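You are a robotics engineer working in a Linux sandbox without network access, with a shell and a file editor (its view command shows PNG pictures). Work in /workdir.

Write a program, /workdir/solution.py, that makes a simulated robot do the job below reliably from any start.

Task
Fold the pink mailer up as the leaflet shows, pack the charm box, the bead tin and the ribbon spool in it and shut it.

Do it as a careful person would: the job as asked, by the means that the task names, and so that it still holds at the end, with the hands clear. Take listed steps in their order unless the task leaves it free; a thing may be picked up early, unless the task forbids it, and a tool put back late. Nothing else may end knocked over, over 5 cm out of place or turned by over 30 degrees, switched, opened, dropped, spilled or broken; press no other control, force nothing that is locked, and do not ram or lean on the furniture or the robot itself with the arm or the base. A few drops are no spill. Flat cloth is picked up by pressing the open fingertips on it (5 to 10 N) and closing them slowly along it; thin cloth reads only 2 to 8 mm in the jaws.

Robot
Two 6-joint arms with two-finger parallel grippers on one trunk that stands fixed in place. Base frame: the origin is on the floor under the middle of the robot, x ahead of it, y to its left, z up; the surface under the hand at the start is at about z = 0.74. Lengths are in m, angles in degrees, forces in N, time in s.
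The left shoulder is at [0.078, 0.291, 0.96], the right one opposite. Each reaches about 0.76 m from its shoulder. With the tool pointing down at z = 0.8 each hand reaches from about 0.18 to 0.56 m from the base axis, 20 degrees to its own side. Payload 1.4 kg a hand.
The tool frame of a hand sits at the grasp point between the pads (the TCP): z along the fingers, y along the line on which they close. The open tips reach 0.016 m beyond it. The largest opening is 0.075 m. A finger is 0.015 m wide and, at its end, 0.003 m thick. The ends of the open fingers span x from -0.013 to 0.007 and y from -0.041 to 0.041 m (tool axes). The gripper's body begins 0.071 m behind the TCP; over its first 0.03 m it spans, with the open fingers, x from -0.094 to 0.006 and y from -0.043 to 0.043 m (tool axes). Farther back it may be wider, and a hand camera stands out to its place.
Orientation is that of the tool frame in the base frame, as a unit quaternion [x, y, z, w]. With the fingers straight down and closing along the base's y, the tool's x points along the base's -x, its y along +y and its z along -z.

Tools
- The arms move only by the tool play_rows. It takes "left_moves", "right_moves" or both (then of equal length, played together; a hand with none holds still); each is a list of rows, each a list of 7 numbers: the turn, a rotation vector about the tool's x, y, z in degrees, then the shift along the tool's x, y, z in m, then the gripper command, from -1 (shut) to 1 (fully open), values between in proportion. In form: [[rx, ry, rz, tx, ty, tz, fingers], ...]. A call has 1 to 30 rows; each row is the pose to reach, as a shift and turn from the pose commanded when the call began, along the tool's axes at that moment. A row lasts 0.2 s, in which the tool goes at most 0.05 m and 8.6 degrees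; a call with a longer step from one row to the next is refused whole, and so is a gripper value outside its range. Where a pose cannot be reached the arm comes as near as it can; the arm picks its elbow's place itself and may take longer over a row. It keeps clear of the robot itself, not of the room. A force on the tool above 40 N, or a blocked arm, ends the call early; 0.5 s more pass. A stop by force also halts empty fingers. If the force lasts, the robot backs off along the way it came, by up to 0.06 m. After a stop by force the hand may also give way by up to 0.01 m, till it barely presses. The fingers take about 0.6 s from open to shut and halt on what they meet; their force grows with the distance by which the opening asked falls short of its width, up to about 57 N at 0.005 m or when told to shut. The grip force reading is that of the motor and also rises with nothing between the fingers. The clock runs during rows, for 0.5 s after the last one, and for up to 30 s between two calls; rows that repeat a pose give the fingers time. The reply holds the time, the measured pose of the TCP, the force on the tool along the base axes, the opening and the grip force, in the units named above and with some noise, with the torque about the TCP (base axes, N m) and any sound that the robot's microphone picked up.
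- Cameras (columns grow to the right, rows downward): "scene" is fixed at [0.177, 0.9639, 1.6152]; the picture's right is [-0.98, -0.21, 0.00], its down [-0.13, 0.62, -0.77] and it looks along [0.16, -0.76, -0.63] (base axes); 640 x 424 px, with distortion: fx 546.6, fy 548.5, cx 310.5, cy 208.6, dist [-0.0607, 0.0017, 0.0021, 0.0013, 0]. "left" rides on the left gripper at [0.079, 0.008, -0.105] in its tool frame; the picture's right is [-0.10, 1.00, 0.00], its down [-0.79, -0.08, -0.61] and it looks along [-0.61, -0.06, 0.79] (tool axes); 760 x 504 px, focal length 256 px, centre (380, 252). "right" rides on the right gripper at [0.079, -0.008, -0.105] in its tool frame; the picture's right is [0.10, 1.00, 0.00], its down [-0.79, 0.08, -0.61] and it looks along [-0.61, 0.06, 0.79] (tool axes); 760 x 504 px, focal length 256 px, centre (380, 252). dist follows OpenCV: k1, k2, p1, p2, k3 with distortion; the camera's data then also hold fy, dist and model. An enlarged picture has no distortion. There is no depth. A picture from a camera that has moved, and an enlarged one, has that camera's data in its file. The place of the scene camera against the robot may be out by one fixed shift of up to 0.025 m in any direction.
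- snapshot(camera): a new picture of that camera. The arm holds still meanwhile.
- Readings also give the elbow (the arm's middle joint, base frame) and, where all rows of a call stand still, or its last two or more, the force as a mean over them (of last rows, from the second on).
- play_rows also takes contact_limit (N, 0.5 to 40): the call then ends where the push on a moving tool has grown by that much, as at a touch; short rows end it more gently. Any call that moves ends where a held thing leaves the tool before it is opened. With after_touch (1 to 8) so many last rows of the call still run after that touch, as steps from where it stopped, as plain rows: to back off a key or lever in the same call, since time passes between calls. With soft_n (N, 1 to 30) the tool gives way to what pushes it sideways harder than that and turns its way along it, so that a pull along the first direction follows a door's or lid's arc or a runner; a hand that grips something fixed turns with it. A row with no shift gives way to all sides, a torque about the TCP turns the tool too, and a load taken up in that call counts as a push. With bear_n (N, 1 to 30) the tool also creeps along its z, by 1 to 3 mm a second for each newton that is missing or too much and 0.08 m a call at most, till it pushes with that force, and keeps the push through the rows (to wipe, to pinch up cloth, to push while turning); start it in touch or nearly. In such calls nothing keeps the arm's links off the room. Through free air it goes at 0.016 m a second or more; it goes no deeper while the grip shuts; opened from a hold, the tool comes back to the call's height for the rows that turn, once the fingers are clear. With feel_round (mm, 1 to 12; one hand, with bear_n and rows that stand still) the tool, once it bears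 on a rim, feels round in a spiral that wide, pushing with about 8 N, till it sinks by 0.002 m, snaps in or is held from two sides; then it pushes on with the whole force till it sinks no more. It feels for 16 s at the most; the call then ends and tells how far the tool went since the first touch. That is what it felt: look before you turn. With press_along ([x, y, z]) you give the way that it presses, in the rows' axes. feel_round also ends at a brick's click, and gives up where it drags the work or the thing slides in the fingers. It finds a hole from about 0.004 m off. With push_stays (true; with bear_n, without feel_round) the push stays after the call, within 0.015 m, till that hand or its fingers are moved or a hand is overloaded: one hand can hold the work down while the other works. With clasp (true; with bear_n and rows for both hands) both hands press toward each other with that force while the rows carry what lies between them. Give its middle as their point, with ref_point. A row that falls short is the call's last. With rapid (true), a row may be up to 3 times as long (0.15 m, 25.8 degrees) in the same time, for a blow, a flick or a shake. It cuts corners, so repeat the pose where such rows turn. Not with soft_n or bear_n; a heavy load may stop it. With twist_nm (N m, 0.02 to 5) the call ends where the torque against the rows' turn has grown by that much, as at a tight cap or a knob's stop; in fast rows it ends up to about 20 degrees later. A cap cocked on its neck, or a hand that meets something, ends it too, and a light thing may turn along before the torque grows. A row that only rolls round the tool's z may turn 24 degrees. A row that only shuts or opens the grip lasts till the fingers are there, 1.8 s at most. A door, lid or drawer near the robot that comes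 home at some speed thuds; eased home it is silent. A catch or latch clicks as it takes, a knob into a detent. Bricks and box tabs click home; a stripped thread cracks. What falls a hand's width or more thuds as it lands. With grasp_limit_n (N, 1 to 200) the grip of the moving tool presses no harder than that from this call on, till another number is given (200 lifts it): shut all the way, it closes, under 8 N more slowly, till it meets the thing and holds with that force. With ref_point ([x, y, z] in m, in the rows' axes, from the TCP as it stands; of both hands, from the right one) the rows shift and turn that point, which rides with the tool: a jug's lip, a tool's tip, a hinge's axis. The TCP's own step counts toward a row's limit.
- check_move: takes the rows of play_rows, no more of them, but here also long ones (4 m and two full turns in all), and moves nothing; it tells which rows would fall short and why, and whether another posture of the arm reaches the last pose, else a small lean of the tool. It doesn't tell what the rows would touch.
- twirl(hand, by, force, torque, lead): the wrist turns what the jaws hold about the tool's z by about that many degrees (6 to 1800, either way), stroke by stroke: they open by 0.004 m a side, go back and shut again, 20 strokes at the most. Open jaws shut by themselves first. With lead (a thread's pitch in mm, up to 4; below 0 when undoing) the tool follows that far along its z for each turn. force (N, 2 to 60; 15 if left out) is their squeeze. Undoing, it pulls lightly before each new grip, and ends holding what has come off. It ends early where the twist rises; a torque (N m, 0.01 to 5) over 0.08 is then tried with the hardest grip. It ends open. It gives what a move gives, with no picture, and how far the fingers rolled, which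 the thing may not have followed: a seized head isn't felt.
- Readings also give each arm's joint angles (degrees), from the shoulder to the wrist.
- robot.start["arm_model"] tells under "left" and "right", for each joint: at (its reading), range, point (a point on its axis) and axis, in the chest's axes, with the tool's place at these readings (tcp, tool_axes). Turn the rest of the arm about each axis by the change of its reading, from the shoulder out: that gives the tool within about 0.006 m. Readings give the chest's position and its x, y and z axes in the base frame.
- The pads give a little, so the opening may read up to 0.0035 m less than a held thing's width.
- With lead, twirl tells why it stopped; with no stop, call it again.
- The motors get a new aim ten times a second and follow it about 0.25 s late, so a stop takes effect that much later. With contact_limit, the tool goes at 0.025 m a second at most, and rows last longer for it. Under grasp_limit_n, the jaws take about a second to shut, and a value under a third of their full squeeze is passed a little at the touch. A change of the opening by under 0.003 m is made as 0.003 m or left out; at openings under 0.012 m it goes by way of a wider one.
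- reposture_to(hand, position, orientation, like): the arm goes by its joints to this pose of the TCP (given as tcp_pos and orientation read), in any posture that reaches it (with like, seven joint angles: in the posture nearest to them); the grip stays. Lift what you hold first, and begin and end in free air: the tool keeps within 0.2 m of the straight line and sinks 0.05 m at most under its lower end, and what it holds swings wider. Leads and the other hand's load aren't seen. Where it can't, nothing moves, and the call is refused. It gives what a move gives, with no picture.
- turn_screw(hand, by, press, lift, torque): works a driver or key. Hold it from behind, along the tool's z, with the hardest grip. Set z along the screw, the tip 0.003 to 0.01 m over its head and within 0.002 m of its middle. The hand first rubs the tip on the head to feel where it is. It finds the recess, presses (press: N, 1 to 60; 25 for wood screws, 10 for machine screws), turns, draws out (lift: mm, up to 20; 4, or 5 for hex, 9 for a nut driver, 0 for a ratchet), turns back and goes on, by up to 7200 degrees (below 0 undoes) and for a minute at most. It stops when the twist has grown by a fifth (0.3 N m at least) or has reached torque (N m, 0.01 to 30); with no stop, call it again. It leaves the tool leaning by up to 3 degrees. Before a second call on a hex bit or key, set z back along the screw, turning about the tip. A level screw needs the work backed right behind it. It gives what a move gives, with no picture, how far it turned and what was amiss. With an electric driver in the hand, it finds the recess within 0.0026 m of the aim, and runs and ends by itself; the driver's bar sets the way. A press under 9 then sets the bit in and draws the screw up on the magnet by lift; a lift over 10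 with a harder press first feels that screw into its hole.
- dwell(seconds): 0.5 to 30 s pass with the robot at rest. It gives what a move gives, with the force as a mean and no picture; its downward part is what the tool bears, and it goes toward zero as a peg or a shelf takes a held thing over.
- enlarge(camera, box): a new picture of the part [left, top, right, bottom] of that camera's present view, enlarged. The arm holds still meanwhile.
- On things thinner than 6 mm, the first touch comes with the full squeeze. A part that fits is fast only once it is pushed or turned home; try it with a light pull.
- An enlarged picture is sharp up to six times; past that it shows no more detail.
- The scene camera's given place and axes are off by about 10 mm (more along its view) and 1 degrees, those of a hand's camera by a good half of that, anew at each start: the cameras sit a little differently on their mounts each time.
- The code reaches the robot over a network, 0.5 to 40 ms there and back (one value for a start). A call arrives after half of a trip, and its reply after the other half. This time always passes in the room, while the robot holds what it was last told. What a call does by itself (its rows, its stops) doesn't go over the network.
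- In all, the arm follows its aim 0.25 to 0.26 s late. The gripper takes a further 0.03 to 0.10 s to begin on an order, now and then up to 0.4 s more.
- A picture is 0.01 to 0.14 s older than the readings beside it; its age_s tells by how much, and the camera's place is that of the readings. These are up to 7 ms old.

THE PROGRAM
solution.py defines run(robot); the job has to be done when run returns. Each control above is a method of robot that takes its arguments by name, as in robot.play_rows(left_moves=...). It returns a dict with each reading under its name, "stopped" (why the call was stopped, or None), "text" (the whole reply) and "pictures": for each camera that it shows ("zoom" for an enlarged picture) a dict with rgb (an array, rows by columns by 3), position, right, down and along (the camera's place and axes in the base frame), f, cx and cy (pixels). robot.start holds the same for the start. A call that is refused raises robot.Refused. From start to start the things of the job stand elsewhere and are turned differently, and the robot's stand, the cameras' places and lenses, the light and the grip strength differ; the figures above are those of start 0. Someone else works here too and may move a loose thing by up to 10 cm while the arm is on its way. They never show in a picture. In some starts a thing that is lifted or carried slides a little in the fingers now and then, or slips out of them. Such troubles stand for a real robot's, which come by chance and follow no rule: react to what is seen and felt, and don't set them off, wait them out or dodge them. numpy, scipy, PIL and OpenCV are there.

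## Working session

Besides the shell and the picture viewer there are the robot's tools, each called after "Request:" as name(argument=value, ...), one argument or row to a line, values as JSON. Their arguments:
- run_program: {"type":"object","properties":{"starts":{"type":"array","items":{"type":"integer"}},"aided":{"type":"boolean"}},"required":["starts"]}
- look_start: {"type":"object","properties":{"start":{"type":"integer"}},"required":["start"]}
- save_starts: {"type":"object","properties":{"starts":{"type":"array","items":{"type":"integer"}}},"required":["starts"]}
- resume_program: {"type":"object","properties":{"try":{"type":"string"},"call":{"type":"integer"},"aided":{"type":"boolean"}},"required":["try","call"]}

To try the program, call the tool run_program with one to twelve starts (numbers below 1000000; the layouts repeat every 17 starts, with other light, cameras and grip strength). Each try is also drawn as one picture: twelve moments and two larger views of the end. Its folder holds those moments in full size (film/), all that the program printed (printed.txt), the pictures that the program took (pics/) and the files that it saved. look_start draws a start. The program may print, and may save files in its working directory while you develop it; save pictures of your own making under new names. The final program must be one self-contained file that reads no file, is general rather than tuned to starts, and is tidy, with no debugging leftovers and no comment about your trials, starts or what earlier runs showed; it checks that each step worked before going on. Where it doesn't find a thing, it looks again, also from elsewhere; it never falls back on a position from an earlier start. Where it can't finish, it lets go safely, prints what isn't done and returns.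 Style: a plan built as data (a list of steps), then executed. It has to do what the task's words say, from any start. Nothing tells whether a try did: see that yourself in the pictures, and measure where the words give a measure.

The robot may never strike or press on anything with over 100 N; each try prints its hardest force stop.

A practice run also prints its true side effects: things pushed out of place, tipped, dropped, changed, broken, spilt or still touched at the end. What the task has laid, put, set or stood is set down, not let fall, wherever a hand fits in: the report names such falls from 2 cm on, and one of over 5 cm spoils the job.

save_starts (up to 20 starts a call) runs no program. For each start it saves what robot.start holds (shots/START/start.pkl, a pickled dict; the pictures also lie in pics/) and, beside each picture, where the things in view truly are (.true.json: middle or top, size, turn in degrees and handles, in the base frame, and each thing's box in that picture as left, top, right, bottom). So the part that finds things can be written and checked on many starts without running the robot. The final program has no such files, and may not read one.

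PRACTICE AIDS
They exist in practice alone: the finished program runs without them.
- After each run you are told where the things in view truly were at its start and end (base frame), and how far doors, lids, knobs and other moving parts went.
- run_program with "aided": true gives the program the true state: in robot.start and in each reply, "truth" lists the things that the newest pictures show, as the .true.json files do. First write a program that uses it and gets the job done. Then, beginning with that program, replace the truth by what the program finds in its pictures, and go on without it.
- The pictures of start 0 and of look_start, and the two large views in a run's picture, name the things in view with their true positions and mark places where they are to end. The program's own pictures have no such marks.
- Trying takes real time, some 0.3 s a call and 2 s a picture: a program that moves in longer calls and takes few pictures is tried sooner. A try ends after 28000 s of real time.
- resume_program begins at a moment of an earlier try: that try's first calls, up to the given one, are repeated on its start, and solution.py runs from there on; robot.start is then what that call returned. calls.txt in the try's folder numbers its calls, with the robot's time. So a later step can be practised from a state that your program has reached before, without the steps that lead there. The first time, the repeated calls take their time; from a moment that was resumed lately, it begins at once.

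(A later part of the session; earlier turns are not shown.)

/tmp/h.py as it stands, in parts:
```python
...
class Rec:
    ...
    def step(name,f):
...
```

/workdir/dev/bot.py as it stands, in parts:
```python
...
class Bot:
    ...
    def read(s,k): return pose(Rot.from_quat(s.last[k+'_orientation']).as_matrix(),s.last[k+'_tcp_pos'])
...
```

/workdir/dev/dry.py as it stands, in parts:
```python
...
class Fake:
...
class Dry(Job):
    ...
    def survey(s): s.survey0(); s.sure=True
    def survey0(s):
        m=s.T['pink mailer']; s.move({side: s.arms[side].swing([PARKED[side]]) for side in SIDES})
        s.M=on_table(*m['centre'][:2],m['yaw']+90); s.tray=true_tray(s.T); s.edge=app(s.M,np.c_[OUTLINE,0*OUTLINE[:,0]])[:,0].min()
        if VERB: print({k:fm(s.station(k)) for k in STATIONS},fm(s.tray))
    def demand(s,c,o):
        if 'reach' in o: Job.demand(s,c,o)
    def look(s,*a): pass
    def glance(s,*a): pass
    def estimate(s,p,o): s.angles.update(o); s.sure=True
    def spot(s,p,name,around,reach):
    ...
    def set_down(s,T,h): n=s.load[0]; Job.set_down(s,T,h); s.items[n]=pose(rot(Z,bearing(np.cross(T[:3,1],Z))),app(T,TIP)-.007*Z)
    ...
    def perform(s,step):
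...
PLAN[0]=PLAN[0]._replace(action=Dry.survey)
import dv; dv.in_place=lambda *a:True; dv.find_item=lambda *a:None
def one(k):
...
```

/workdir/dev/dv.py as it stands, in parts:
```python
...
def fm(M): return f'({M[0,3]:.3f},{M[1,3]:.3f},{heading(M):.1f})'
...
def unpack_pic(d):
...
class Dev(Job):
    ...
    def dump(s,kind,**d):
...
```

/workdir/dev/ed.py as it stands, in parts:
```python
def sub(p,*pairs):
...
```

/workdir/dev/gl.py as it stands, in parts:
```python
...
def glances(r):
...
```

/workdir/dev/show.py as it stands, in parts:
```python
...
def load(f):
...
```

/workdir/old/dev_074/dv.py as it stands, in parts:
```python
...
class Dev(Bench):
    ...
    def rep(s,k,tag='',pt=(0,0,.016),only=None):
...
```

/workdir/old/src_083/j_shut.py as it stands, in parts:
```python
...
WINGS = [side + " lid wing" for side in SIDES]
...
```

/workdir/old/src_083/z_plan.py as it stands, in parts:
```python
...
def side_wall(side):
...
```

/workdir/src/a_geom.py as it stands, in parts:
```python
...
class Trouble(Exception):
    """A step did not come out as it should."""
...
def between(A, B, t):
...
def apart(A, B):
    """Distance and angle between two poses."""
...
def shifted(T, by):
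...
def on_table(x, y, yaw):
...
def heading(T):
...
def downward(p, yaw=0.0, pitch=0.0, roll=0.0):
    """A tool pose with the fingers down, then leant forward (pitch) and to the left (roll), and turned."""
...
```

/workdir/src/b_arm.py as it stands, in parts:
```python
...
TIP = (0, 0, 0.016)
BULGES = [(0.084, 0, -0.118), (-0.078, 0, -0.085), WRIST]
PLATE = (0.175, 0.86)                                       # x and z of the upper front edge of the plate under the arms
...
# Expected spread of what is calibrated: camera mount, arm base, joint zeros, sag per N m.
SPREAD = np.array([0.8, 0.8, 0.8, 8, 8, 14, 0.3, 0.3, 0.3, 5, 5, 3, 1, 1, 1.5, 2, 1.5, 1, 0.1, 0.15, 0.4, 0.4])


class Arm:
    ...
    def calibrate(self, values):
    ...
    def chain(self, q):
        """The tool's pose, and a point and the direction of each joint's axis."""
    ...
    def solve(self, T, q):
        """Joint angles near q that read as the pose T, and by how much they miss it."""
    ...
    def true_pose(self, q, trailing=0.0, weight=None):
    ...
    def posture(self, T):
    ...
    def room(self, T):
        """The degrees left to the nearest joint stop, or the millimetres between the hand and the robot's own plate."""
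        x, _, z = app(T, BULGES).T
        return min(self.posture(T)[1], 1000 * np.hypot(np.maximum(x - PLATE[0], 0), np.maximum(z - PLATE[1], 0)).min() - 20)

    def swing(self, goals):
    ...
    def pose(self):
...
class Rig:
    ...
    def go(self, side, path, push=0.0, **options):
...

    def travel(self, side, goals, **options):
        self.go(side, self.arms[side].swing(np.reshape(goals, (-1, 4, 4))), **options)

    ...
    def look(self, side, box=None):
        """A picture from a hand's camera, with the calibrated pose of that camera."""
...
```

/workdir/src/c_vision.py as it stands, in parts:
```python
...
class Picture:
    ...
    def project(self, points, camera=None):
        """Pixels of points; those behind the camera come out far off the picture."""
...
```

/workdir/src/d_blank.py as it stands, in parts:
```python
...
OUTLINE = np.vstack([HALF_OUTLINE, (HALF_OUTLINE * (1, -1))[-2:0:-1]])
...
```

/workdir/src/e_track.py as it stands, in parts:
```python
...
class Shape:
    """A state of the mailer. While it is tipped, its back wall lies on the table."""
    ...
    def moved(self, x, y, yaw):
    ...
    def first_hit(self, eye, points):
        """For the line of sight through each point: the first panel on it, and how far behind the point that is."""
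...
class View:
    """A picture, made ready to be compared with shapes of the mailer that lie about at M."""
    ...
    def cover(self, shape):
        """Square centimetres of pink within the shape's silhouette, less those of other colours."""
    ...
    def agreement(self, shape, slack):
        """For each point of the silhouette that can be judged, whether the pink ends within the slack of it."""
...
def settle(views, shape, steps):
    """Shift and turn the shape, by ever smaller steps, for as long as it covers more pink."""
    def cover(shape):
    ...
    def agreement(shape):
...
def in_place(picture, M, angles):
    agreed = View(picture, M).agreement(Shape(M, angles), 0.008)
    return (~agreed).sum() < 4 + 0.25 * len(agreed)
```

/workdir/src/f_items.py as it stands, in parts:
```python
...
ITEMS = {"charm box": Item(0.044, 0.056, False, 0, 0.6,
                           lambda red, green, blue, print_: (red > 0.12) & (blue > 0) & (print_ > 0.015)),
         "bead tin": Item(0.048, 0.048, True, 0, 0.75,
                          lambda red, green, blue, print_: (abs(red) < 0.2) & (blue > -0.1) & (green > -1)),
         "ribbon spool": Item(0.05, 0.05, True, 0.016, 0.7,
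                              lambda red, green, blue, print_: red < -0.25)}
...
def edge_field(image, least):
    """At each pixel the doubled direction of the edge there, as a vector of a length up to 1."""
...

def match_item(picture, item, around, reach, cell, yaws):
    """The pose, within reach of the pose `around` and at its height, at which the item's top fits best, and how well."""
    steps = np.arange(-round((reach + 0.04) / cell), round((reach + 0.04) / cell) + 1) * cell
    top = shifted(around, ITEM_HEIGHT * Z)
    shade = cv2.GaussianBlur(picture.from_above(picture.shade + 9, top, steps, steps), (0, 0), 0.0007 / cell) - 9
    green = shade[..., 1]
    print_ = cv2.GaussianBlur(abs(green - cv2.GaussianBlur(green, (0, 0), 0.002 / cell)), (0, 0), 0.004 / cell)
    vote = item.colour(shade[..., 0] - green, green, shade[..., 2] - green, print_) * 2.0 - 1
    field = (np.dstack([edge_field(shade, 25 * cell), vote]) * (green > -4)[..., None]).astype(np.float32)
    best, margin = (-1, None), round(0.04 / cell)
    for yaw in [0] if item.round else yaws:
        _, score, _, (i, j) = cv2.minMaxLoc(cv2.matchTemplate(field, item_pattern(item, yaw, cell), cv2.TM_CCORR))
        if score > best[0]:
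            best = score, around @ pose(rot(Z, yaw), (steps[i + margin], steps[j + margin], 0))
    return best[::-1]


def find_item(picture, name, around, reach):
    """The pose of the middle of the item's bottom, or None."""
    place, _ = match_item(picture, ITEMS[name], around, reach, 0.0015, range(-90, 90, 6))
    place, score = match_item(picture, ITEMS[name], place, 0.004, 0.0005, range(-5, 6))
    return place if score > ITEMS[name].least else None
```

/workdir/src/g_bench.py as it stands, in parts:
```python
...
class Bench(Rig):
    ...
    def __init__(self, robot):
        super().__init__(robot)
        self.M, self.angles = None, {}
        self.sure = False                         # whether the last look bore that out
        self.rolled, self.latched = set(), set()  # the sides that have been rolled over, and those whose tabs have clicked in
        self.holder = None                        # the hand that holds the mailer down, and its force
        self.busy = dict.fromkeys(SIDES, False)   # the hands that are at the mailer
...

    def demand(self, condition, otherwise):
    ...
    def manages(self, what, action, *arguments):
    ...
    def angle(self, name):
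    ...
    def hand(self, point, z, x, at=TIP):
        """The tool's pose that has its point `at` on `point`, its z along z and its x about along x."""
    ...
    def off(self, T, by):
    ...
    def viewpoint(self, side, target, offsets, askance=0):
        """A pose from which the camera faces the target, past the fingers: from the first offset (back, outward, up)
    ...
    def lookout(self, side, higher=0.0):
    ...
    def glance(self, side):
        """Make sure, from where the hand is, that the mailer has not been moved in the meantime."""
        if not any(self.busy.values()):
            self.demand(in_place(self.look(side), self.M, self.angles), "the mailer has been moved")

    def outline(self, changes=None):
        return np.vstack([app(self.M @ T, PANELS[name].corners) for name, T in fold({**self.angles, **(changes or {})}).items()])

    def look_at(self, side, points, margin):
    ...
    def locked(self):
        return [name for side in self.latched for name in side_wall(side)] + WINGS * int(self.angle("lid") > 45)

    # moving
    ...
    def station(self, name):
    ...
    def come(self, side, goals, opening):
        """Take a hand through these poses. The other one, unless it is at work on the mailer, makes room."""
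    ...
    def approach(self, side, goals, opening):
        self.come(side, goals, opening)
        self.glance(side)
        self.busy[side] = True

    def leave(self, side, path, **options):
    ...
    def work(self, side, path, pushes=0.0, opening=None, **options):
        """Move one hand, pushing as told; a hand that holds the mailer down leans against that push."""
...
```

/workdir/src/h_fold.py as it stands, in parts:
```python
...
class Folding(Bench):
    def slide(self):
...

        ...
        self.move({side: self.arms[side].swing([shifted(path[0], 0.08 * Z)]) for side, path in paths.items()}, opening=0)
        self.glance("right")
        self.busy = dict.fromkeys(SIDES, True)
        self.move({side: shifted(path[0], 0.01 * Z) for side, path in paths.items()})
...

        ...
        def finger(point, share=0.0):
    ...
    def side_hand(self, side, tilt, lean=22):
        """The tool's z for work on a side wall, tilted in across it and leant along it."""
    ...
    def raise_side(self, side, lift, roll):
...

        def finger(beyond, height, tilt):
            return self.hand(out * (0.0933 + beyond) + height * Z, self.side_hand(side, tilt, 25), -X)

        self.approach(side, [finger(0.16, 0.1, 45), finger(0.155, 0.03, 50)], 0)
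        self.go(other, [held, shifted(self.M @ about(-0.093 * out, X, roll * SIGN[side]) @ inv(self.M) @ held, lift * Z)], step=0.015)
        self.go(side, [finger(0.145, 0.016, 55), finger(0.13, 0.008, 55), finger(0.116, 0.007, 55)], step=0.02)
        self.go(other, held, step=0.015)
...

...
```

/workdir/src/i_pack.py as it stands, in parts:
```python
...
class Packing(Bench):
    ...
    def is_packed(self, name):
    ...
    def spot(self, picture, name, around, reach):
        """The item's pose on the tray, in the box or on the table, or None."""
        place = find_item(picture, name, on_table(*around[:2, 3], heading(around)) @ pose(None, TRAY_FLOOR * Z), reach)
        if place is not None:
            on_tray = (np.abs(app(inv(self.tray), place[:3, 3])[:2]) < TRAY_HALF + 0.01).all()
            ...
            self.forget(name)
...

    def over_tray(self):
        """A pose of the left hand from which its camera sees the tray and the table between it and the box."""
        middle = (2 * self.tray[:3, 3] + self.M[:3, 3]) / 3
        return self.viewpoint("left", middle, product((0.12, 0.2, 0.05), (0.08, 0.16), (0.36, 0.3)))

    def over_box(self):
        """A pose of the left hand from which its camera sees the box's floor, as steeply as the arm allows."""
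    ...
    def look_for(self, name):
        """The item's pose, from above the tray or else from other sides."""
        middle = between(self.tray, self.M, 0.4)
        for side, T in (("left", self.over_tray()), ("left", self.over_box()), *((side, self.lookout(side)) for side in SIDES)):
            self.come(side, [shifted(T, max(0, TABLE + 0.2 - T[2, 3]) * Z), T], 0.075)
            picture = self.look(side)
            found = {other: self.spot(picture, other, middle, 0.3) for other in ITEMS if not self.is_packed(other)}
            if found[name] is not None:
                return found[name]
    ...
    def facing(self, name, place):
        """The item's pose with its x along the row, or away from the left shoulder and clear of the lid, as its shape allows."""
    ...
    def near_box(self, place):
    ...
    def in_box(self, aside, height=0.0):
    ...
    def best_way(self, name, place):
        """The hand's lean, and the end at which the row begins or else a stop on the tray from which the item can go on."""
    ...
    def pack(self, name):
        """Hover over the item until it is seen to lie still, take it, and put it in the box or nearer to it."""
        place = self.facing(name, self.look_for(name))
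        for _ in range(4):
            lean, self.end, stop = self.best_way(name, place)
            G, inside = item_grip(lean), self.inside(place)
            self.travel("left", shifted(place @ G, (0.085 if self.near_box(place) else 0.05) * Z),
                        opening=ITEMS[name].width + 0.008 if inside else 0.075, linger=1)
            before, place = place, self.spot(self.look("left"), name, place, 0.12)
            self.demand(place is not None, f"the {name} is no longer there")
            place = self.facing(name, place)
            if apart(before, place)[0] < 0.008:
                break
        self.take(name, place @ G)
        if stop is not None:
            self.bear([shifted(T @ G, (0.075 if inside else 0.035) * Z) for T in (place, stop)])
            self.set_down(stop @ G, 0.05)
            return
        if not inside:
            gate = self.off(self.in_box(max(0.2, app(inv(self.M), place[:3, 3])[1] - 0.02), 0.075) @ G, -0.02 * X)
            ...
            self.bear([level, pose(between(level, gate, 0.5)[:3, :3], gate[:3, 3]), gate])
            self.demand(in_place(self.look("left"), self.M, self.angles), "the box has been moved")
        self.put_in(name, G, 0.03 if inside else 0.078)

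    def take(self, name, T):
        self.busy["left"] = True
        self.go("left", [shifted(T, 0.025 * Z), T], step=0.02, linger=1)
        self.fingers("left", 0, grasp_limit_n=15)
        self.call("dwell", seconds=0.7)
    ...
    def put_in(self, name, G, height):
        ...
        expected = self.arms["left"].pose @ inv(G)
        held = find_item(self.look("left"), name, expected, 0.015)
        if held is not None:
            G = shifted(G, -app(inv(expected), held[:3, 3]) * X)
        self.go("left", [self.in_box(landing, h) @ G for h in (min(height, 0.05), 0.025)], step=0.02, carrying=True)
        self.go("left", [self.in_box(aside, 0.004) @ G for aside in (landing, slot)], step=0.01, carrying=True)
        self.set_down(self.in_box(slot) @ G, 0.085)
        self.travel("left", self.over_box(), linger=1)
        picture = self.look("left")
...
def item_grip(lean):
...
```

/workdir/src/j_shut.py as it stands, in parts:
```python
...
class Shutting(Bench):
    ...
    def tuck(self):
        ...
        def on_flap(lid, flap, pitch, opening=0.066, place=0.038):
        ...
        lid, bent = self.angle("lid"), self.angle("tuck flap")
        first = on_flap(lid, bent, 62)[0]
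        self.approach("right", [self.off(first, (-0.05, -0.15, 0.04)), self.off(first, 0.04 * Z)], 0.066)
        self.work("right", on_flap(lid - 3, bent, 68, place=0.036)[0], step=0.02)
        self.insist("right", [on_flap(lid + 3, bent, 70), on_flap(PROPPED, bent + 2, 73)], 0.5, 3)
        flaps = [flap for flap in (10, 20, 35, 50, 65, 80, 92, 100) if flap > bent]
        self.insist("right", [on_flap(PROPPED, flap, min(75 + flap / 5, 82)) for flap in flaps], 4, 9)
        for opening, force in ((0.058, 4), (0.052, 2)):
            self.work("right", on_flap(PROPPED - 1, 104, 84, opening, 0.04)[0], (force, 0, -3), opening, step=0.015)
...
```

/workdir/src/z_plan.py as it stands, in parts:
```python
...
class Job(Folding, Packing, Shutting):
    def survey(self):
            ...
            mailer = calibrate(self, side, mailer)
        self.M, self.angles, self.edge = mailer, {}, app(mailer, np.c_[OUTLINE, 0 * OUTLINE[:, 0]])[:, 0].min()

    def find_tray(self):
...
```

```bash
cd /workdir; cat > /tmp/g.py <<'E'
import sys; sys.path.insert(0,'/workdir/dev')
from gl import *
from multiprocessing import Pool
def stats(view,shape):
    a=view.agreement(shape,.008); b=settle([view],shape,(.016,.008,.004)); d,an=apart(b.M,shape.M)
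    return (~a).sum(),len(a),view.cover(b)-view.cover(shape),d*1000,an
def one(r):
    out=[]; rng=np.random.default_rng(1)
    for n,s,pic in glances(r):
        if s.step.startswith('pack'): continue
        view=View(pic,s.M); sh=Shape(s.M,s.angles); row=[stats(view,sh)]
        for dist,yaw in ((.015,3),(.025,8),(.06,15)):
            a=rng.uniform(0,360); row.append(stats(view,sh.moved(dist*cos(a),dist*sin(a),rng.uniform(-yaw,yaw))))
        out.append((r,n,s.step,np.array(row)))
    return out
if __name__=='__main__':
    R=sum(Pool(2).map(one,[f'093_start{k}' for k in (18,19,21,22,24,25,31,32)]),[]); pickle.dump(R,open('/tmp/g.pkl','wb'))
    A=np.array([r[3] for r in R]); old=A[...,0]>=4+.25*A[...,1]
    print('old',old.mean(0))
    for g in (2,4,6,10,15):
        for d in (8,11,14):
            new=(A[...,2]>g)&(A[...,3]+1.5*A[...,4]>d); print(g,d,np.round(new.mean(0),2),np.round((new&old).mean(0),2),np.round((new&(A[...,0]>=4+.12*A[...,1])).mean(0),2))
    for r in R:
        if r[3][0,2]>4 and r[3][0,3]+1.5*r[3][0,4]>8: print(r[0],r[1],r[2][:20],np.round(r[3][0],1))
E
export OMP_NUM_THREADS=1; time python3 /tmp/g.py
```

```text
old [0.0725806 0.701613 0.983871 1]
2 8 [0.08 0.94 1 1] [0 0.69 0.98 1] [0.02 0.85 1 1]
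2 11 [0.03 0.85 1 1] [0 0.67 0.98 1] [0.01 0.81 1 1]
2 14 [0.02 0.73 1 1] [0 0.57 0.98 1] [0.01 0.7 1 1]
4 8 [0.05 0.92 1 1] [0 0.68 0.98 1] [0.02 0.85 1 1]
4 11 [0.01 0.83 1 1] [0 0.66 0.98 1] [0 0.8 1 1]
4 14 [0.01 0.73 1 1] [0 0.57 0.98 1] [0 0.7 1 1]
6 8 [0.03 0.92 1 1] [0 0.68 0.98 1] [0.01 0.85 1 1]
6 11 [0 0.83 1 1] [0 0.66 0.98 1] [0 0.8 1 1]
6 14 [0 0.73 1 1] [0 0.57 0.98 1] [0 0.7 1 1]
10 8 [0.02 0.84 1 1] [0 0.64 0.98 1] [0 0.8 1 1]
10 11 [0 0.78 1 1] [0 0.63 0.98 1] [0 0.76 1 1]
10 14 [0 0.7 1 1] [0 0.55 0.98 1] [0 0.68 1 1]
15 8 [0.02 0.7 0.98 1] [0 0.55 0.97 1] [0 0.68 0.98 1]
15 11 [0 0.67 0.98 1] [0 0.54 0.97 1] [0 0.65 0.98 1]
15 14 [0 0.6 0.98 1] [0 0.47 0.97 1] [0 0.57 0.98 1]
093_start18 315 fold the right ears  [5 122 15 8 1.6]
093_start18 409 stand both walls upr [9 120 16.2 8 0]
093_start24 249 fold the front wall  [7 48 5.4 12.7 1.6]
093_start25 448 roll the right side  [1 131 6.4 8.9 0]
093_start25 987 tuck the flap in [22 130 7 8 1.6]
093_start25 1004 tuck the flap in [26 140 5.6 8.9 0]
real	0m5.836s
user	0m10.576s
sys	0m0.317s
```

```bash
cd /workdir; cp -r src old/src_093; cat > /tmp/e.py <<'E'
import sys; sys.path.insert(0,'/workdir/dev')
from ed import sub
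sub('src/e_track.py','''    agreed = View(picture, M).agreement(Shape(M, angles), 0.008)
    return (~agreed).sum() < 4 + 0.25 * len(agreed)
''','''    """Whether the mailer is still at M: it is not if it would cover clearly more pink some way off."""
    view, shape = View(picture, M), Shape(M, angles)
    best = settle([view], shape, (0.016, 0.008, 0.004))
    return view.cover(best) - view.cover(shape) < 6 or np.dot(apart(best.M, M), (1, 0.0015)) < 0.0115
''')
sub('src/b_arm.py','''        x, _, z = app(T, BULGES).T
        return min(self.posture(T)[1], 1000 * np.hypot(np.maximum(x - PLATE[0], 0), np.maximum(z - PLATE[1], 0)).min() - 20)
''','''        q, degrees = self.posture(T)
        gaps = np.maximum(app(self.chain(q)[0], BULGES)[:, ::2] - PLATE, 0)
        return min(degrees, 1000 * np.linalg.norm(gaps, axis=1).min() - 20)
''','''    def travel(self, side, goals, **options):
''','''    def home_in(self, side, T, **options):
        """Go to a pose, and aim past it by as much as friction leaves the fingertips short of it."""
        self.go(side, T, linger=1, **options)
        short = (app(T, TIP) - app(self.arms[side].pose, TIP)) * (1, 1, 0)
        if np.linalg.norm(short) > 0.0015:
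            self.go(side, shifted(T, np.clip(short, -0.005, 0.005)), linger=1, **options)

    def travel(self, side, goals, **options):
''')
sub('src/z_plan.py','''        self.M, self.angles, self.edge = mailer, {}, app(mailer, np.c_[OUTLINE, 0 * OUTLINE[:, 0]])[:, 0].min()
''','''        self.M, self.angles = centre_between(self.arms.values(), mailer), {}
        self.edge = app(self.M, np.c_[OUTLINE, 0 * OUTLINE[:, 0]])[:, 0].min()
''')
s=open('src/d_blank.py').read().rstrip('\n')+'''


def centre_between(arms, mailer):
    """Share out evenly by how much one arm stands ahead of the other. Returns the mailer's pose in the frame so shifted."""
    ahead = np.mean([arm.values[AHEAD] for arm in arms])
    for arm in arms:
        arm.calibrate(arm.values - ahead * np.eye(len(SPREAD))[AHEAD])
    return shifted(mailer, -ahead / 1000 * X)


'''
open('src/d_blank.py','w').write(s)
sub('src/b_arm.py','''0.1, 0.15, 0.4, 0.4])
''','''0.1, 0.15, 0.4, 0.4])
AHEAD = 9   # which of them is the shift of the arm's base along x
''','0.3, 0.3, 0.3, 5, 5, 3,','0.3, 0.3, 0.3, 10, 5, 3,')
sub('src/g_bench.py','''        """Make sure, from where the hand is, that the mailer has not been moved in the meantime."""
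        if not any(self.busy.values()):
            self.demand(in_place(self.look(side), self.M, self.angles), "the mailer has been moved")
''','''        """Make sure, from where the hand is, that the mailer has not been moved in the meantime.
        If a good look has just shown such an alarm to be false, this view is not asked again."""
        doubted, self.doubted = self.doubted, None
        if (doubted is None or apart(doubted, self.M)[0] > 0.007) and not in_place(self.look(side), self.M, self.angles):
            self.doubted = self.M
            raise Trouble("the mailer has been moved")
''','''        self.glance(side)
        self.busy[side] = True
''','''        if not any(self.busy.values()):
            self.glance(side)
        self.busy[side] = True
''','''        self.rolled, self.latched''','''        self.doubted = None                       # its pose when a glance last told that it had been moved
        self.rolled, self.latched''','''        return [name for side in self.latched for name in side_wall(side)] + WINGS * int(self.angle("lid") > 45)
''','''        """The creases that cannot move, or cannot be seen any more."""
        names = [name for side in self.latched for name in side_wall(side)]
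        return names + ["back wall"] * (len(self.latched) == 2) + WINGS * int(self.angle("lid") > 45)
''')
sub('src/h_fold.py','''        def finger(beyond, height, tilt):
            return self.hand(out * (0.0933 + beyond) + height * Z, self.side_hand(side, tilt, 25), -X)
''','''        def finger(beyond, height, tilt):
            ahead = np.interp(height, (0.03, 0.1), (0.025, 0.005))
            return self.hand(ahead * X + out * (0.0933 + beyond) + height * Z, self.side_hand(side, tilt, 25), -X)
''','[finger(0.145, 0.016, 55), finger(0.13, 0.008, 55), finger(0.116, 0.007, 55)]','[finger(0.145, 0.02, 55), finger(0.116, 0.014, 55)]')
sub('src/j_shut.py','''        first = on_flap(lid, bent, 62)[0]
''','''        first = on_flap(lid - 11, bent, 62)[0]
''','''        self.work("right", on_flap(lid - 3, bent, 68, place=0.036)[0], step=0.02)
''','''        self.work("right", [on_flap(lid - 9, bent, 66, place=0.036)[0], on_flap(lid - 3, bent, 68, place=0.036)[0]], step=0.02)
''','''        for opening, force in ((0.058, 4)''','''        self.demand(apart(self.arms["right"].pose, self.arms["right"].aim)[0] < 0.016, "the tuck flap has not given way")
        for opening, force in ((0.058, 4)''')
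E
python3 /tmp/e.py; cat dev/ed.py; grep -n "centre_between" -r src; tail -12 src/d_blank.py
```

```text
def sub(p,*pairs):
    p='/workdir/'+p; s=open(p).read()
    for a,b in zip(pairs[::2],pairs[1::2]):
        assert a in s,(p,a); s=s.replace(a,b)
    open(p,'w').write(s)
src/d_blank.py:119:def centre_between(arms, mailer):
src/z_plan.py:14:        self.M, self.angles = centre_between(self.arms.values(), mailer), {}
        raise Trouble("the views of the blank do not agree")
    return blank(fit.x)


def centre_between(arms, mailer):
    """Share out evenly by how much one arm stands ahead of the other. Returns the mailer's pose in the frame so shifted."""
    ahead = np.mean([arm.values[AHEAD] for arm in arms])
    for arm in arms:
        arm.calibrate(arm.values - ahead * np.eye(len(SPREAD))[AHEAD])
    return shifted(mailer, -ahead / 1000 * X)
```

```bash
cd /workdir; cat > /tmp/e.py <<'E'
import sys; sys.path.insert(0,'/workdir/dev')
from ed import sub
sub('src/f_items.py','''def match_item(picture, item, around, reach, cell, yaws):
''','''def in_sight(picture, shape, T, steps):
    """Where on this grid in the plane z = 0 of the pose T the mailer does not stand in the camera's way."""
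    grid = np.stack(np.meshgrid(steps[::4], steps[::4], [0]), -1)[:, :, 0]
    gaps = shape.first_hit(picture.pose[:3, 3], app(T, grid).reshape(-1, 3))[1].reshape(grid.shape[:2])
    return np.kron(gaps > 0, np.ones((4, 4)))[:len(steps), :len(steps)]


def match_item(picture, shape, item, around, reach, cell, yaws):
''','''    field = (np.dstack([edge_field(shade, 25 * cell), vote]) * (green > -4)[..., None]).astype(np.float32)
''','''    shown = (green > -4) * in_sight(picture, shape, top, steps)
    field = (np.dstack([edge_field(shade, 25 * cell), vote]) * shown[..., None]).astype(np.float32)
''','''def find_item(picture, name, around, reach):
    """The pose of the middle of the item's bottom, or None."""
    place, _ = match_item(picture, ITEMS[name], around, reach, 0.0015, range(-90, 90, 6))
    place, score = match_item(picture, ITEMS[name], place, 0.004, 0.0005, range(-5, 6))
''','''def find_item(picture, shape, name, around, reach):
    """The pose of the middle of the item's bottom, or None. The shape is that of the mailer."""
    place, _ = match_item(picture, shape, ITEMS[name], around, reach, 0.0015, range(-90, 90, 6))
    place, score = match_item(picture, shape, ITEMS[name], place, 0.004, 0.0005, range(-5, 6))
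''','(red > 0.12) & (blue > 0) & (print_ > 0.015)','(red + blue > 0.09) & (blue > 0) & (print_ > 0.015)')
E
python3 /tmp/e.py; cat > dev/ti.py <<'E'
"""item finder on recorded pictures: true score and error, best false score"""
import sys; sys.path.insert(0,'/workdir/dev')
from gl import *
from multiprocessing import Pool
def cases(r):
    S=sorted(glob.glob(f'/workdir/runs/{r}/state_*.pkl')); N=[int(f[-8:-4]) for f in S]+[9999]
    P=sorted((int(os.path.basename(p).split('_')[0]),p) for p in glob.glob(f'/workdir/runs/{r}/pics/*.png')); P=[p for n,p in P if n>0]
    C=[int(l.split()[0]) for l in open(f'/workdir/runs/{r}/calls.txt') if 'snapshot' in l or 'enlarge' in l]
    for f,a,b in zip(S,N,N[1:]):
        s=pickle.load(open(f,'rb'))
        if not s.step.startswith('pack') or s.tries[s.step]>1: continue
        for n,p in [(n,p) for n,p in zip(C,P) if p.endswith('left.png') and a<n<=b][:2]:
            j=json.load(open(p[:-3]+'json')); j['rgb']=cv2.imread(p)[...,::-1]; pic=Picture(j); arm=s.arms['left']
            R=pic.pose@inv(arm.given_mount); q=arm.solve(R,arm.posture(R)[0])[0]; pic.pose=arm.true_pose(q)@arm.mount
            yield n,'snap',pic,s.M,s.angles,s.T,s.off_
    for f in sorted(glob.glob(f'/workdir/runs/{r}/data_*.pkl')):
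        d=pickle.load(open(f,'rb'))
        if d['step'].startswith('pack') and len(d['pictures'])==1 and (d['kind']=='box' or d['step'].endswith(d['name'])): yield int(f.split('_')[-2]),d['kind'],unpack_pic(d['pictures'][0]),d['M'],d['angles'],d['T'],d['off']
def one(r):
    out=[]
    for n,kind,p,M,A,T,off in list(cases(r))[:16]:
        sh=Shape(M,A)
        for name in ITEMS:
            t=T[name]; I=off@pose(rot(Z,t['yaw']+90),np.array(t['centre'])-.0085*Z)
            P,s0=match_item(p,sh,ITEMS[name],shifted(on_table(.42,.05,0),.004*Z),.3,.0015,range(-90,90,6)); P,s=match_item(p,sh,ITEMS[name],P,.004,.0005,range(-5,6))
            e=np.linalg.norm((P-I)[:2,3])*1000
            px=p.project(app(I,.017*Z)); vis=(px>25).all() and px[0]<735 and px[1]<215 and sh.first_hit(p.pose[:3,3],app(I,[(.02,0,.017),(-.02,0,.017),(0,.02,.017),(0,-.02,.017)]))[1].min()>0
            out.append((r,n,kind,name,s,e,vis))
    return out
if __name__=='__main__':
    R=sum(Pool(2).map(one,sys.argv[1:]),[])
    for name in ITEMS:
        Q=[r for r in R if r[3]==name]
        print(name,'right',np.round(sorted(r[4] for r in Q if r[5]<8 and r[6])[:8],2),'n',sum(r[5]<8 and r[6] for r in Q),'false',[(r[0][-2:],r[1],round(r[4],2),round(r[5])) for r in sorted(Q,key=lambda r:-r[4]) if r[5]>=6][:6],'missed',[(r[0][-2:],r[1]) for r in Q if r[6] and (r[5]>=8 or r[4]<ITEMS[name].least)])
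E
export OMP_NUM_THREADS=1; time python3 dev/ti.py 093_start{18,21,22,24,25} 084_start{0,4,8}
```

```text
charm box right [0.77 0.78 0.78 0.8 0.8 0.81 0.81 0.82] n 34 false [('t0', 633, 0.81, 30), ('21', 670, 0.77, 6), ('t4', 724, 0.73, 7), ('21', 632, 0.72, 7), ('t0', 709, 0.65, 15), ('t0', 671, 0.62, 11)] missed [('t0', 633)]
bead tin right [0.82 0.83 0.84 0.86 0.86 0.88 0.91 0.91] n 35 false [('t0', 712, 0.64, 387), ('21', 704, 0.64, 334), ('t4', 758, 0.63, 334), ('21', 677, 0.63, 333), ('25', 694, 0.63, 244), ('t4', 761, 0.62, 344)] missed []
ribbon spool right [0.92 0.94 0.96 0.96 0.96 0.96 0.96 0.96] n 30 false [('18', 810, 0.11, 421), ('25', 713, 0.1, 510), ('25', 697, 0.1, 395), ('t0', 702, 0.09, 414), ('t0', 664, 0.09, 415), ('18', 702, 0.08, 426)] missed []
real	0m39.636s
user	1m9.892s
sys	0m2.073s
```

```bash
cd /workdir; cat > /tmp/e.py <<'E'
import sys; sys.path.insert(0,'/workdir/dev')
from ed import sub
sub('src/i_pack.py','''        place = find_item(picture, name, on_table(*around[:2, 3], heading(around)) @ pose(None, TRAY_FLOOR * Z), reach)
''','''        around = shifted(on_table(*around[:2, 3], heading(around)), TRAY_FLOOR * Z)
        place = find_item(picture, Shape(self.M, self.angles), name, around, reach)
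''','''    def over_tray(self):
        """A pose of the left hand from which its camera sees the tray and the table between it and the box."""
        middle = (2 * self.tray[:3, 3] + self.M[:3, 3]) / 3
        return self.viewpoint("left", middle, product((0.12, 0.2, 0.05), (0.08, 0.16), (0.36, 0.3)))
''','''    def over_tray(self, ahead, aside):
        """A pose of the left hand from which its camera faces a point that far from the middle of the tray."""
        offsets = product((0.12 + ahead, 0.2 + ahead, 0.05 + ahead), (0.08, 0.16, 0), (0.36, 0.3))
        return self.viewpoint("left", self.tray[:3, 3] + (ahead, aside, 0), offsets)
''','''        """The item's pose, from above the tray or else from other sides."""
        middle = between(self.tray, self.M, 0.4)
        for side, T in (("left", self.over_tray()), ("left", self.over_box()), *((side, self.lookout(side)) for side in SIDES)):
            self.come(side, [shifted(T, max(0, TABLE + 0.2 - T[2, 3]) * Z), T], 0.075)
            picture = self.look(side)
            found = {other: self.spot(picture, other, middle, 0.3) for other in ITEMS if not self.is_packed(other)}
''','''        """The item's pose, from above the tray or the box, or else from other sides."""
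        views = [("left", self.over_tray(*where)) for where in ((0.04, -0.03), (0.16, 0), (-0.06, -0.05))]
        views.insert(0 if name in self.stowed else 1, ("left", self.over_box()))
        middle = between(self.tray, self.M, 0.3)
        for side, T in views + [(side, self.lookout(side)) for side in SIDES]:
            if not self.manages("get a view", partial(self.travel, opening=0.075, linger=1), side, T):
                continue
            picture = self.look(side)
            found = {other: self.spot(picture, other, middle, 0.33) for other in ITEMS if not self.is_packed(other)}
''','''        for _ in range(4):
            lean, self.end, stop = self.best_way(name, place)
            G, inside = item_grip(lean), self.inside(place)
            self.travel("left", shifted(place @ G, (0.085 if self.near_box(place) else 0.05) * Z),
                        opening=ITEMS[name].width + 0.008 if inside else 0.075, linger=1)
            before, place = place, self.spot(self.look("left"), name, place, 0.12)
            self.demand(place is not None, f"the {name} is no longer there")
            place = self.facing(name, place)
            if apart(before, place)[0] < 0.008:
                break
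        self.take(name, place @ G)
''','''        for _ in range(4):
            lean, self.end, stop = self.best_way(name, place)
            G, inside = item_grip(lean), self.inside(place)
            hover = shifted(place @ G, (0.085 if self.near_box(place) else 0.05) * Z)
            self.travel("left", self.over_box() if inside else hover, opening=0.075, linger=1)
            before, place = place, self.spot(self.look("left"), name, place, 0.12)
            self.demand(place is not None, f"the {name} is no longer there")
            place = self.facing(name, place)
            if self.is_packed(name):
                return
            if apart(before, place)[0] < 0.008:
                break
        if inside:
            self.travel("left", hover, opening=ITEMS[name].width + 0.008)
        self.take(name, place @ G)
''','''            self.demand(in_place(self.look("left"), self.M, self.angles), "the box has been moved")
''','''            self.glance("right")
''','''        self.go("left", [shifted(T, 0.025 * Z), T], step=0.02, linger=1)
''','''        self.home_in("left", shifted(T, 0.025 * Z), step=0.02)
        self.go("left", shifted(self.arms["left"].aim, -0.025 * Z), step=0.02, linger=1)
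''','''        held = find_item(self.look("left"), name, expected, 0.015)
''','''        held = find_item(self.look("left"), Shape(self.M, self.angles), name, expected, 0.015)
''','''        self.go("left", [self.in_box(aside, 0.004) @ G for aside in (landing, slot)], step=0.01, carrying=True)
        self.set_down(self.in_box(slot) @ G, 0.085)
''','''        self.go("left", self.in_box(landing, 0.004) @ G, step=0.01, carrying=True)
        self.home_in("left", self.in_box(slot, 0.004) @ G, step=0.01, carrying=True)
        self.set_down(shifted(self.arms["left"].aim, -0.004 * Z), 0.085)
''')
sub('dev/dry.py',"import dv; dv.in_place","import dv; dv.Picture.card; dv.in_place",
"""s.M=on_table(*m['centre'][:2],m['yaw']+90); s.tray""","""s.M=on_table(*m['centre'][:2],m['yaw']+90)
        if os.environ.get('CAL'):
            F=[sorted(glob.glob(r+'/state_*.pkl'))[2] for r in sorted(glob.glob('/workdir/runs/093*'))]; o=pickle.load(open(F[(s.k+int(os.environ['CAL']))%len(F)],'rb'))
            for k in SIDES: s.arms[k].calibrate(o.arms[k].values)
            s.M=centre_between(s.arms.values(),s.M)
        s.tray""")
E
python3 /tmp/e.py; export OMP_NUM_THREADS=1; time CAL=1 python3 dev/dry.py
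```

```text
slide:51 plater 0:-2 6:4
slide:52 plater 0:-3 7:-2 10:3
tip_up:102 platel 0:-1 3:-2 8:6 9:1 16:-4
fold_ear:188 plater 0:7 2:2 3:5 6:7 8:7 10:2 11:5 14:7 16:7
hold_front:128 r-FW 0:8 8:8 16:8
hold_front:128 r-RFE 0:5 3:6 8:5 11:6 16:5
set_down:173 l-FW all -1..7
put_in:163 hands all -29..-11
see(pack the charm box hands 0:-9 3:-5 7:-10 8:-9 11:-2 16:-10
see(pack the bead tin hands 0:-9 3:-5 7:-10 8:-9 11:-2 16:-10
put_in:160 l-RIW all -1..7
set_down:172 l-RIW all 0..7
set_down:173 l-RIW all -1..6
see(pack the ribbon sp hands 0:-9 3:-5 7:-10 8:-9 11:-2 16:-10
bring_lid:30 r-ROW 0:7 3:7 8:7 11:7 16:7
bring_lid:30 r-RWT 0:6 3:7 8:6 11:7 16:6
bring_lid:30 r-RIW 0:7 8:7 16:7
put_in:159 l-RIW 1:3 3:6 9:1 13:5
put_in:161 l-RIW 1:0 3:8 5:1 9:3 11:0 13:7
set_down:171 l-RIW 1:-1 2:3 3:5 5:1 9:3 10:3 11:0 13:4
set_down:173 l-LID all -1..7
set_down:173 l-RLW 1:6 2:6 6:7 10:6 14:7
set_down:173 l-BW all -1..6
set_down:175 l-LID all -1..7
set_down:175 l-BW 2:7 6:3 9:6 10:7 14:3
slide:47 rooml 4:-2
fold_back:141 r-TF 4:8
fold_ear:187 roomr 4:0
fold_ear:188 roomr 4:1
straighten:210 roomr 4:1
raise_side:265 roomr 4:1
put_in:160 l-LIW 4:5 12:1
put_in:161 l-LIW 4:5
set_down:171 l-LIW 4:3 12:8
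set_down:172 l-LIW 4:5 12:7
set_down:173 l-LLW 4:3 12:6 15:5
set_down:173 l-LIW 4:3 12:6
set_down:175 l-LLW 4:8
set_down:175 l-LIW 4:5
put_in:159 rooml 4:-1
see(find the mailer rooml 5:1
set_down:175 hands 6:-3 9:-9 13:-19 16:-3
slide:54 plater 7:6 10:6
fold_side:235 l-LLW 7:5 15:5
see(roll the right sid l-LLW 7:6
set_down:175 l-FW 8:7 16:7
bear:147 l-LLW 9:1
set_down:175 l-RLW 9:4
take:134 l-LLW 9:7 11:1
take:135 l-LLW 9:7
pack:110 l-LLW 11:3
put_in:159 l-LIW 12:6
put_in:160 l-LOW 12:8
bear:147 hands 13:-10 16:-8
see(turn the mailer sq rooml 15:0
see(fold the right ear rooml 15:0
see(stand both walls u l-LLW 15:5
put_in:163 rooml 15:1
tip_up:103 platel 16:5
real	1m55.772s
user	3m38.457s
sys	0m0.561s
```

```bash
cd /workdir; cat > /tmp/e.py <<'E'
import sys; sys.path.insert(0,'/workdir/dev')
from ed import sub
sub('src/i_pack.py','''        """The item's pose, from above the tray or the box, or else from other sides."""
        views = [("left", self.over_tray(*where)) for where in ((0.04, -0.03), (0.16, 0), (-0.06, -0.05))]
        views.insert(0 if name in self.stowed else 1, ("left", self.over_box()))
        middle = between(self.tray, self.M, 0.3)
        for side, T in views + [(side, self.lookout(side)) for side in SIDES]:
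            if not self.manages("get a view", partial(self.travel, opening=0.075, linger=1), side, T):
                continue
            picture = self.look(side)
''','''        """The item's pose, from above the tray or the box, or else from other sides."""
        views = [self.over_tray(*where) for where in ((0.04, -0.03), (0.16, 0), (-0.06, -0.05))] + [self.lookout("left")]
        views.insert(0 if name in self.stowed else 1, self.over_box())
        middle = between(self.tray, self.M, 0.3)
        for T in views:
            if not self.manages("get a view", partial(self.travel, opening=0.075, linger=1), "left", T):
                continue
            picture = self.look("left")
''','''        """Hover over the item until it is seen to lie still, take it, and put it in the box or nearer to it."""
''','''        """Hover over the item until it is seen to lie still, take it, and put it in the box or nearer to it.
        The right hand watches the box from afar."""
        self.travel("right", self.viewpoint("right", app(self.M, 0.05 * Z), product((0.12, 0.05), (0.42, 0.46), (0.28, 0.24))))
''')
E
python3 /tmp/e.py; cat > dev/rep.py <<'E'
"""dry replay of one step from recorded states: rep.py 'step words' runs..."""
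import sys; sys.path.insert(0,'/workdir/dev')
A=sys.argv[1:]; sys.argv=['dry.py']
from dry import *
def steps(P):
    for p in P: yield p; yield from steps(p.needs)
for r in A[1:]:
    for f in sorted(glob.glob(f'/workdir/runs/{r}/state_*.pkl')):
        s=pickle.load(open(f,'rb'))
        if A[0] in s.step and not s.tries[s.step]:
            s.__class__=Dry; s.robot=Fake(); s.msgs=[]; s.doubted=None; s.rows=0
            try: s.perform(next(p for p in steps(PLAN) if p.what==s.step))
            except Trouble: pass
            print(r,fm(s.M),' | '.join(s.msgs))
E
python3 dev/rep.py 'start the back' 093_start{18,19,21,22,24,25,31,32};  python3 dev/rep.py 'slide' 093_start{18,19,21,22,24,25,31,32}; python3 dev/rep.py 'roll the left' 093_start{19,24,31}
```

```text
093_start18 (0.373,-0.195,-26.2) 
093_start19 (0.374,-0.176,-29.8) 
093_start21 (0.365,-0.247,-23.9) tip_up:102 platel:-10@132r5/13 | tip_up:103 platel:6@132r0/19 | see(start the back cre) rooml:2@0r19/21
093_start22 (0.381,-0.197,-25.6) 
093_start24 (0.382,-0.197,-26.0) 
093_start25 (0.383,-0.210,-27.9) 
093_start31 (0.385,-0.188,-30.7) 
093_start32 (0.367,-0.197,-23.8) 
093_start18 (0.382,-0.220,-3.1) 
093_start19 (0.367,-0.173,-27.3) 
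093_start21 (0.375,-0.255,-26.0) 
093_start22 (0.375,-0.195,-26.0) 
093_start24 (0.376,-0.192,-24.3) 
093_start25 (0.400,-0.162,-5.6) 
093_start31 (0.349,-0.172,-29.0) 
093_start32 (0.373,-0.206,-24.8) slide:52 plater:-2@158r16/19 | slide:54 plater:6@158r0/4
093_start19 (0.368,-0.185,-2.0) raise_side:263 platel:4@158r16/20
093_start24 (0.368,-0.185,-2.0) 
093_start31 (0.368,-0.185,-2.0) raise_side:263 platel:8@158r16/20
```

```bash
cd /workdir; export OMP_NUM_THREADS=1; time FROM=charm python3 dev/dry.py | grep -v "set_down\|put_in:1[56][0-9] l-"; CAL=3 FROM=charm python3 dev/dry.py | grep  "hands\|room\|TROUBLE\|plate"
```

```text
1 TROUBLE pack the charm box the right hand cannot reach [0.291 -0.374 1.002] [106, 250]
3 TROUBLE pack the charm box the right hand cannot reach [0.287 -0.341 1.005] [106, 250]
4 TROUBLE pack the charm box the right hand cannot reach [0.266 -0.426 1.003] [106, 250]
5 TROUBLE pack the charm box the right hand cannot reach [0.289 -0.383 1.003] [106, 250]
9 TROUBLE pack the charm box the right hand cannot reach [0.289 -0.341 1.004] [106, 250]
15 TROUBLE pack the charm box the right hand cannot reach [0.247 -0.413 1.003] [106, 250]
pack:106 roomr all -6..-6
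see(pack the charm box roomr all -3..-2
see(pack the bead tin roomr all -3..-2
see(pack the ribbon sp roomr all -3..-2
pack:112 l-LLW 11:5
0 TROUBLE pack the charm box the right hand cannot reach [0.292 -0.339 1.008] [106, 250]
1 TROUBLE pack the charm box the right hand cannot reach [0.296 -0.374 1.002] [106, 250]
2 TROUBLE pack the charm box the right hand cannot reach [0.29 -0.329 1.006] [106, 250]
3 TROUBLE pack the charm box the right hand cannot reach [0.286 -0.347 1.002] [106, 250]
4 TROUBLE pack the charm box the right hand cannot reach [0.305 -0.428 1.003] [106, 250]
5 TROUBLE pack the charm box the right hand cannot reach [0.285 -0.39 1.009] [106, 250]
7 TROUBLE pack the charm box the right hand cannot reach [0.284 -0.341 1.005] [106, 250]
8 TROUBLE pack the charm box the right hand cannot reach [0.294 -0.339 1.008] [106, 250]
9 TROUBLE pack the charm box the right hand cannot reach [0.294 -0.341 1.004] [106, 250]
10 TROUBLE pack the charm box the right hand cannot reach [0.29 -0.329 1.006] [106, 250]
11 TROUBLE pack the charm box the right hand cannot reach [0.286 -0.332 1.002] [106, 250]
13 TROUBLE pack the charm box the right hand cannot reach [0.281 -0.334 1.01] [106, 250]
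15 TROUBLE pack the charm box the right hand cannot reach [0.29 -0.407 1.009] [106, 250]
16 TROUBLE pack the charm box the right hand cannot reach [0.292 -0.343 1.008] [106, 250]
pack:106 roomr 6:-7 12:-2 14:-7
see(pack the charm box roomr 6:-3 12:2 14:-3
see(pack the bead tin roomr 6:-3 12:2 14:-3
see(pack the ribbon sp roomr 6:-3 12:2 14:-3
real	0m27.992s
user	0m50.739s
sys	0m0.175s
```

```bash
cd /workdir; cat > /tmp/e.py <<'E'
import sys; sys.path.insert(0,'/workdir/dev')
from ed import sub
sub('src/i_pack.py','''        self.travel("right", self.viewpoint("right", app(self.M, 0.05 * Z), product((0.12, 0.05), (0.42, 0.46), (0.28, 0.24))))
''','''        self.travel("right", downward((0.28, self.M[1, 3] - 0.36, 0.97), roll=20))
''')
E
python3 /tmp/e.py; export OMP_NUM_THREADS=1; time FROM=charm python3 dev/dry.py | grep -v "set_down\|put_in:1[56][0-9] l-"; CAL=3 FROM=charm python3 dev/dry.py | grep  "hands\|room\|TROUBLE\|plate"
cat > /tmp/v.py <<'E'
import sys; sys.path.insert(0,'/workdir/dev'); sys.argv=['dry.py']
from dry import *
for k in (4,5,8,14):
    s=Dry(k); s.survey(); s.M=s.station('pack'); a=s.arms['left']
    P=app(s.tray,[(x,y,0.02) for x in(-.13,.13) for y in(0,)]); 
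    def px(arm,T,P): L=app(inv(T@arm.mount),P); return np.round(arm.centre+arm.focal*L[:,:2]/L[:,2:]).astype(int).tolist()
    for w in ((0.04,-0.03),(0.16,0),(-0.06,-0.05)):
        T=s.over_tray(*w); print(k,w,round(a.room(T)),np.round(T[:3,3],2),'tray',px(a,T,P),'box',px(a,T,[s.M[:3,3]]))
    T=downward((0.28,s.M[1,3]-0.36,0.97),roll=20); print('  watch',round(s.arms['right'].room(T)),px(s.arms['right'],T,app(s.M,[(-.06,-.09,0),(-.06,.09,.06),(.11,0,.22)])))
E
python3 /tmp/v.py
```

```text
pack:106 roomr 1:1 4:-5 5:0 15:-2
pack:112 l-LLW 3:5 11:5
see(pack the charm box roomr 4:-2 15:1
see(pack the bead tin roomr 4:-2 15:1
see(pack the ribbon sp roomr 4:-2 15:1
put_in:161 rooml 4:-8
put_in:162 rooml 4:0
bear:149 rooml 5:0
pack:106 roomr 1:-2 4:-1 6:1 9:2 14:1 15:-2
see(pack the charm box roomr 1:1 15:1
see(pack the bead tin roomr 1:1 15:1
see(pack the ribbon sp roomr 1:1 15:1
put_in:165 rooml 4:-5
see(pack the charm box rooml 4:0
see(pack the bead tin rooml 4:0
4 (0.04, -0.03) 27 [0.52 0.09 0.95] tray [[377, 234], [496, 6]] box [[340, -321]]
4 (0.16, 0) 33 [0.53 0.14 1.02] tray [[395, 160], [565, -75]] box [[503, -586]]
4 (-0.06, -0.05) 15 [0.43 0.07 1] tray [[522, 77], [335, 158]] box [[332, 270]]
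  watch -4 [[509, 119], [609, 157], [597, 307]]
5 (0.04, -0.03) 12 [0.48 0.16 1] tray [[461, 31], [386, 232]] box [[328, -147]]
5 (0.16, 0) 17 [0.5 0.18 1.03] tray [[414, -149], [400, 160]] box [[168, -357]]
5 (-0.06, -0.05) 17 [0.41 0.07 0.93] tray [[326, 144], [569, 96]] box [[302, 285]]
  watch 1 [[510, 115], [610, 153], [599, 304]]
8 (0.04, -0.03) 19 [0.39 0.23 1] tray [[447, 179], [274, 76]] box [[241, 267]]
8 (0.16, 0) 19 [0.43 0.29 1.03] tray [[377, 160], [273, -111]] box [[85, 63]]
8 (-0.06, -0.05) 15 [0.34 0.21 0.99] tray [[534, 135], [334, 116]] box [[354, 296]]
  watch 6 [[511, 114], [612, 152], [601, 304]]
14 (0.04, -0.03) 13 [0.32 0.16 1.01] tray [[436, 204], [323, 24]] box [[273, 183]]
14 (0.16, 0) 21 [0.34 0.2 1.03] tray [[385, 157], [258, -102]] box [[202, 103]]
14 (-0.06, -0.05) 21 [0.28 0.12 0.93] tray [[543, 212], [351, 91]] box [[352, 259]]
  watch 6 [[509, 115], [610, 153], [598, 304]]
real	0m35.563s
user	1m8.111s
sys	0m0.179s
```

```bash
cd /workdir; sed -i 's/downward((0.28, self.M\[1, 3\] - 0.36, 0.97), roll=20)/downward((0.31, self.M[1, 3] - 0.36, 0.96), pitch=15, roll=20)/' src/i_pack.py; sed -i 's/downward((0.28,s.M\[1,3\]-0.36,0.97),roll=20)/downward((0.31,s.M[1,3]-0.36,0.96),pitch=15,roll=20)/' /tmp/v.py; python3 /tmp/v.py | grep watch; export OMP_NUM_THREADS=1; FROM=charm python3 dev/dry.py | grep -v "set_down\|put_in:1[56][0-9] l-"; cat solution.py
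```

```text
  watch 8 [[556, 46], [656, 110], [596, 277]]
  watch 13 [[559, 41], [658, 106], [598, 274]]
  watch 20 [[560, 39], [661, 104], [601, 274]]
  watch 20 [[558, 40], [658, 105], [598, 274]]
pack:112 l-LLW 3:5 11:5
put_in:161 rooml 4:-8
put_in:162 rooml 4:0
bear:149 rooml 5:0
import sys; sys.path.insert(0,'/workdir/dev')
from dv import *
run=dev()
```

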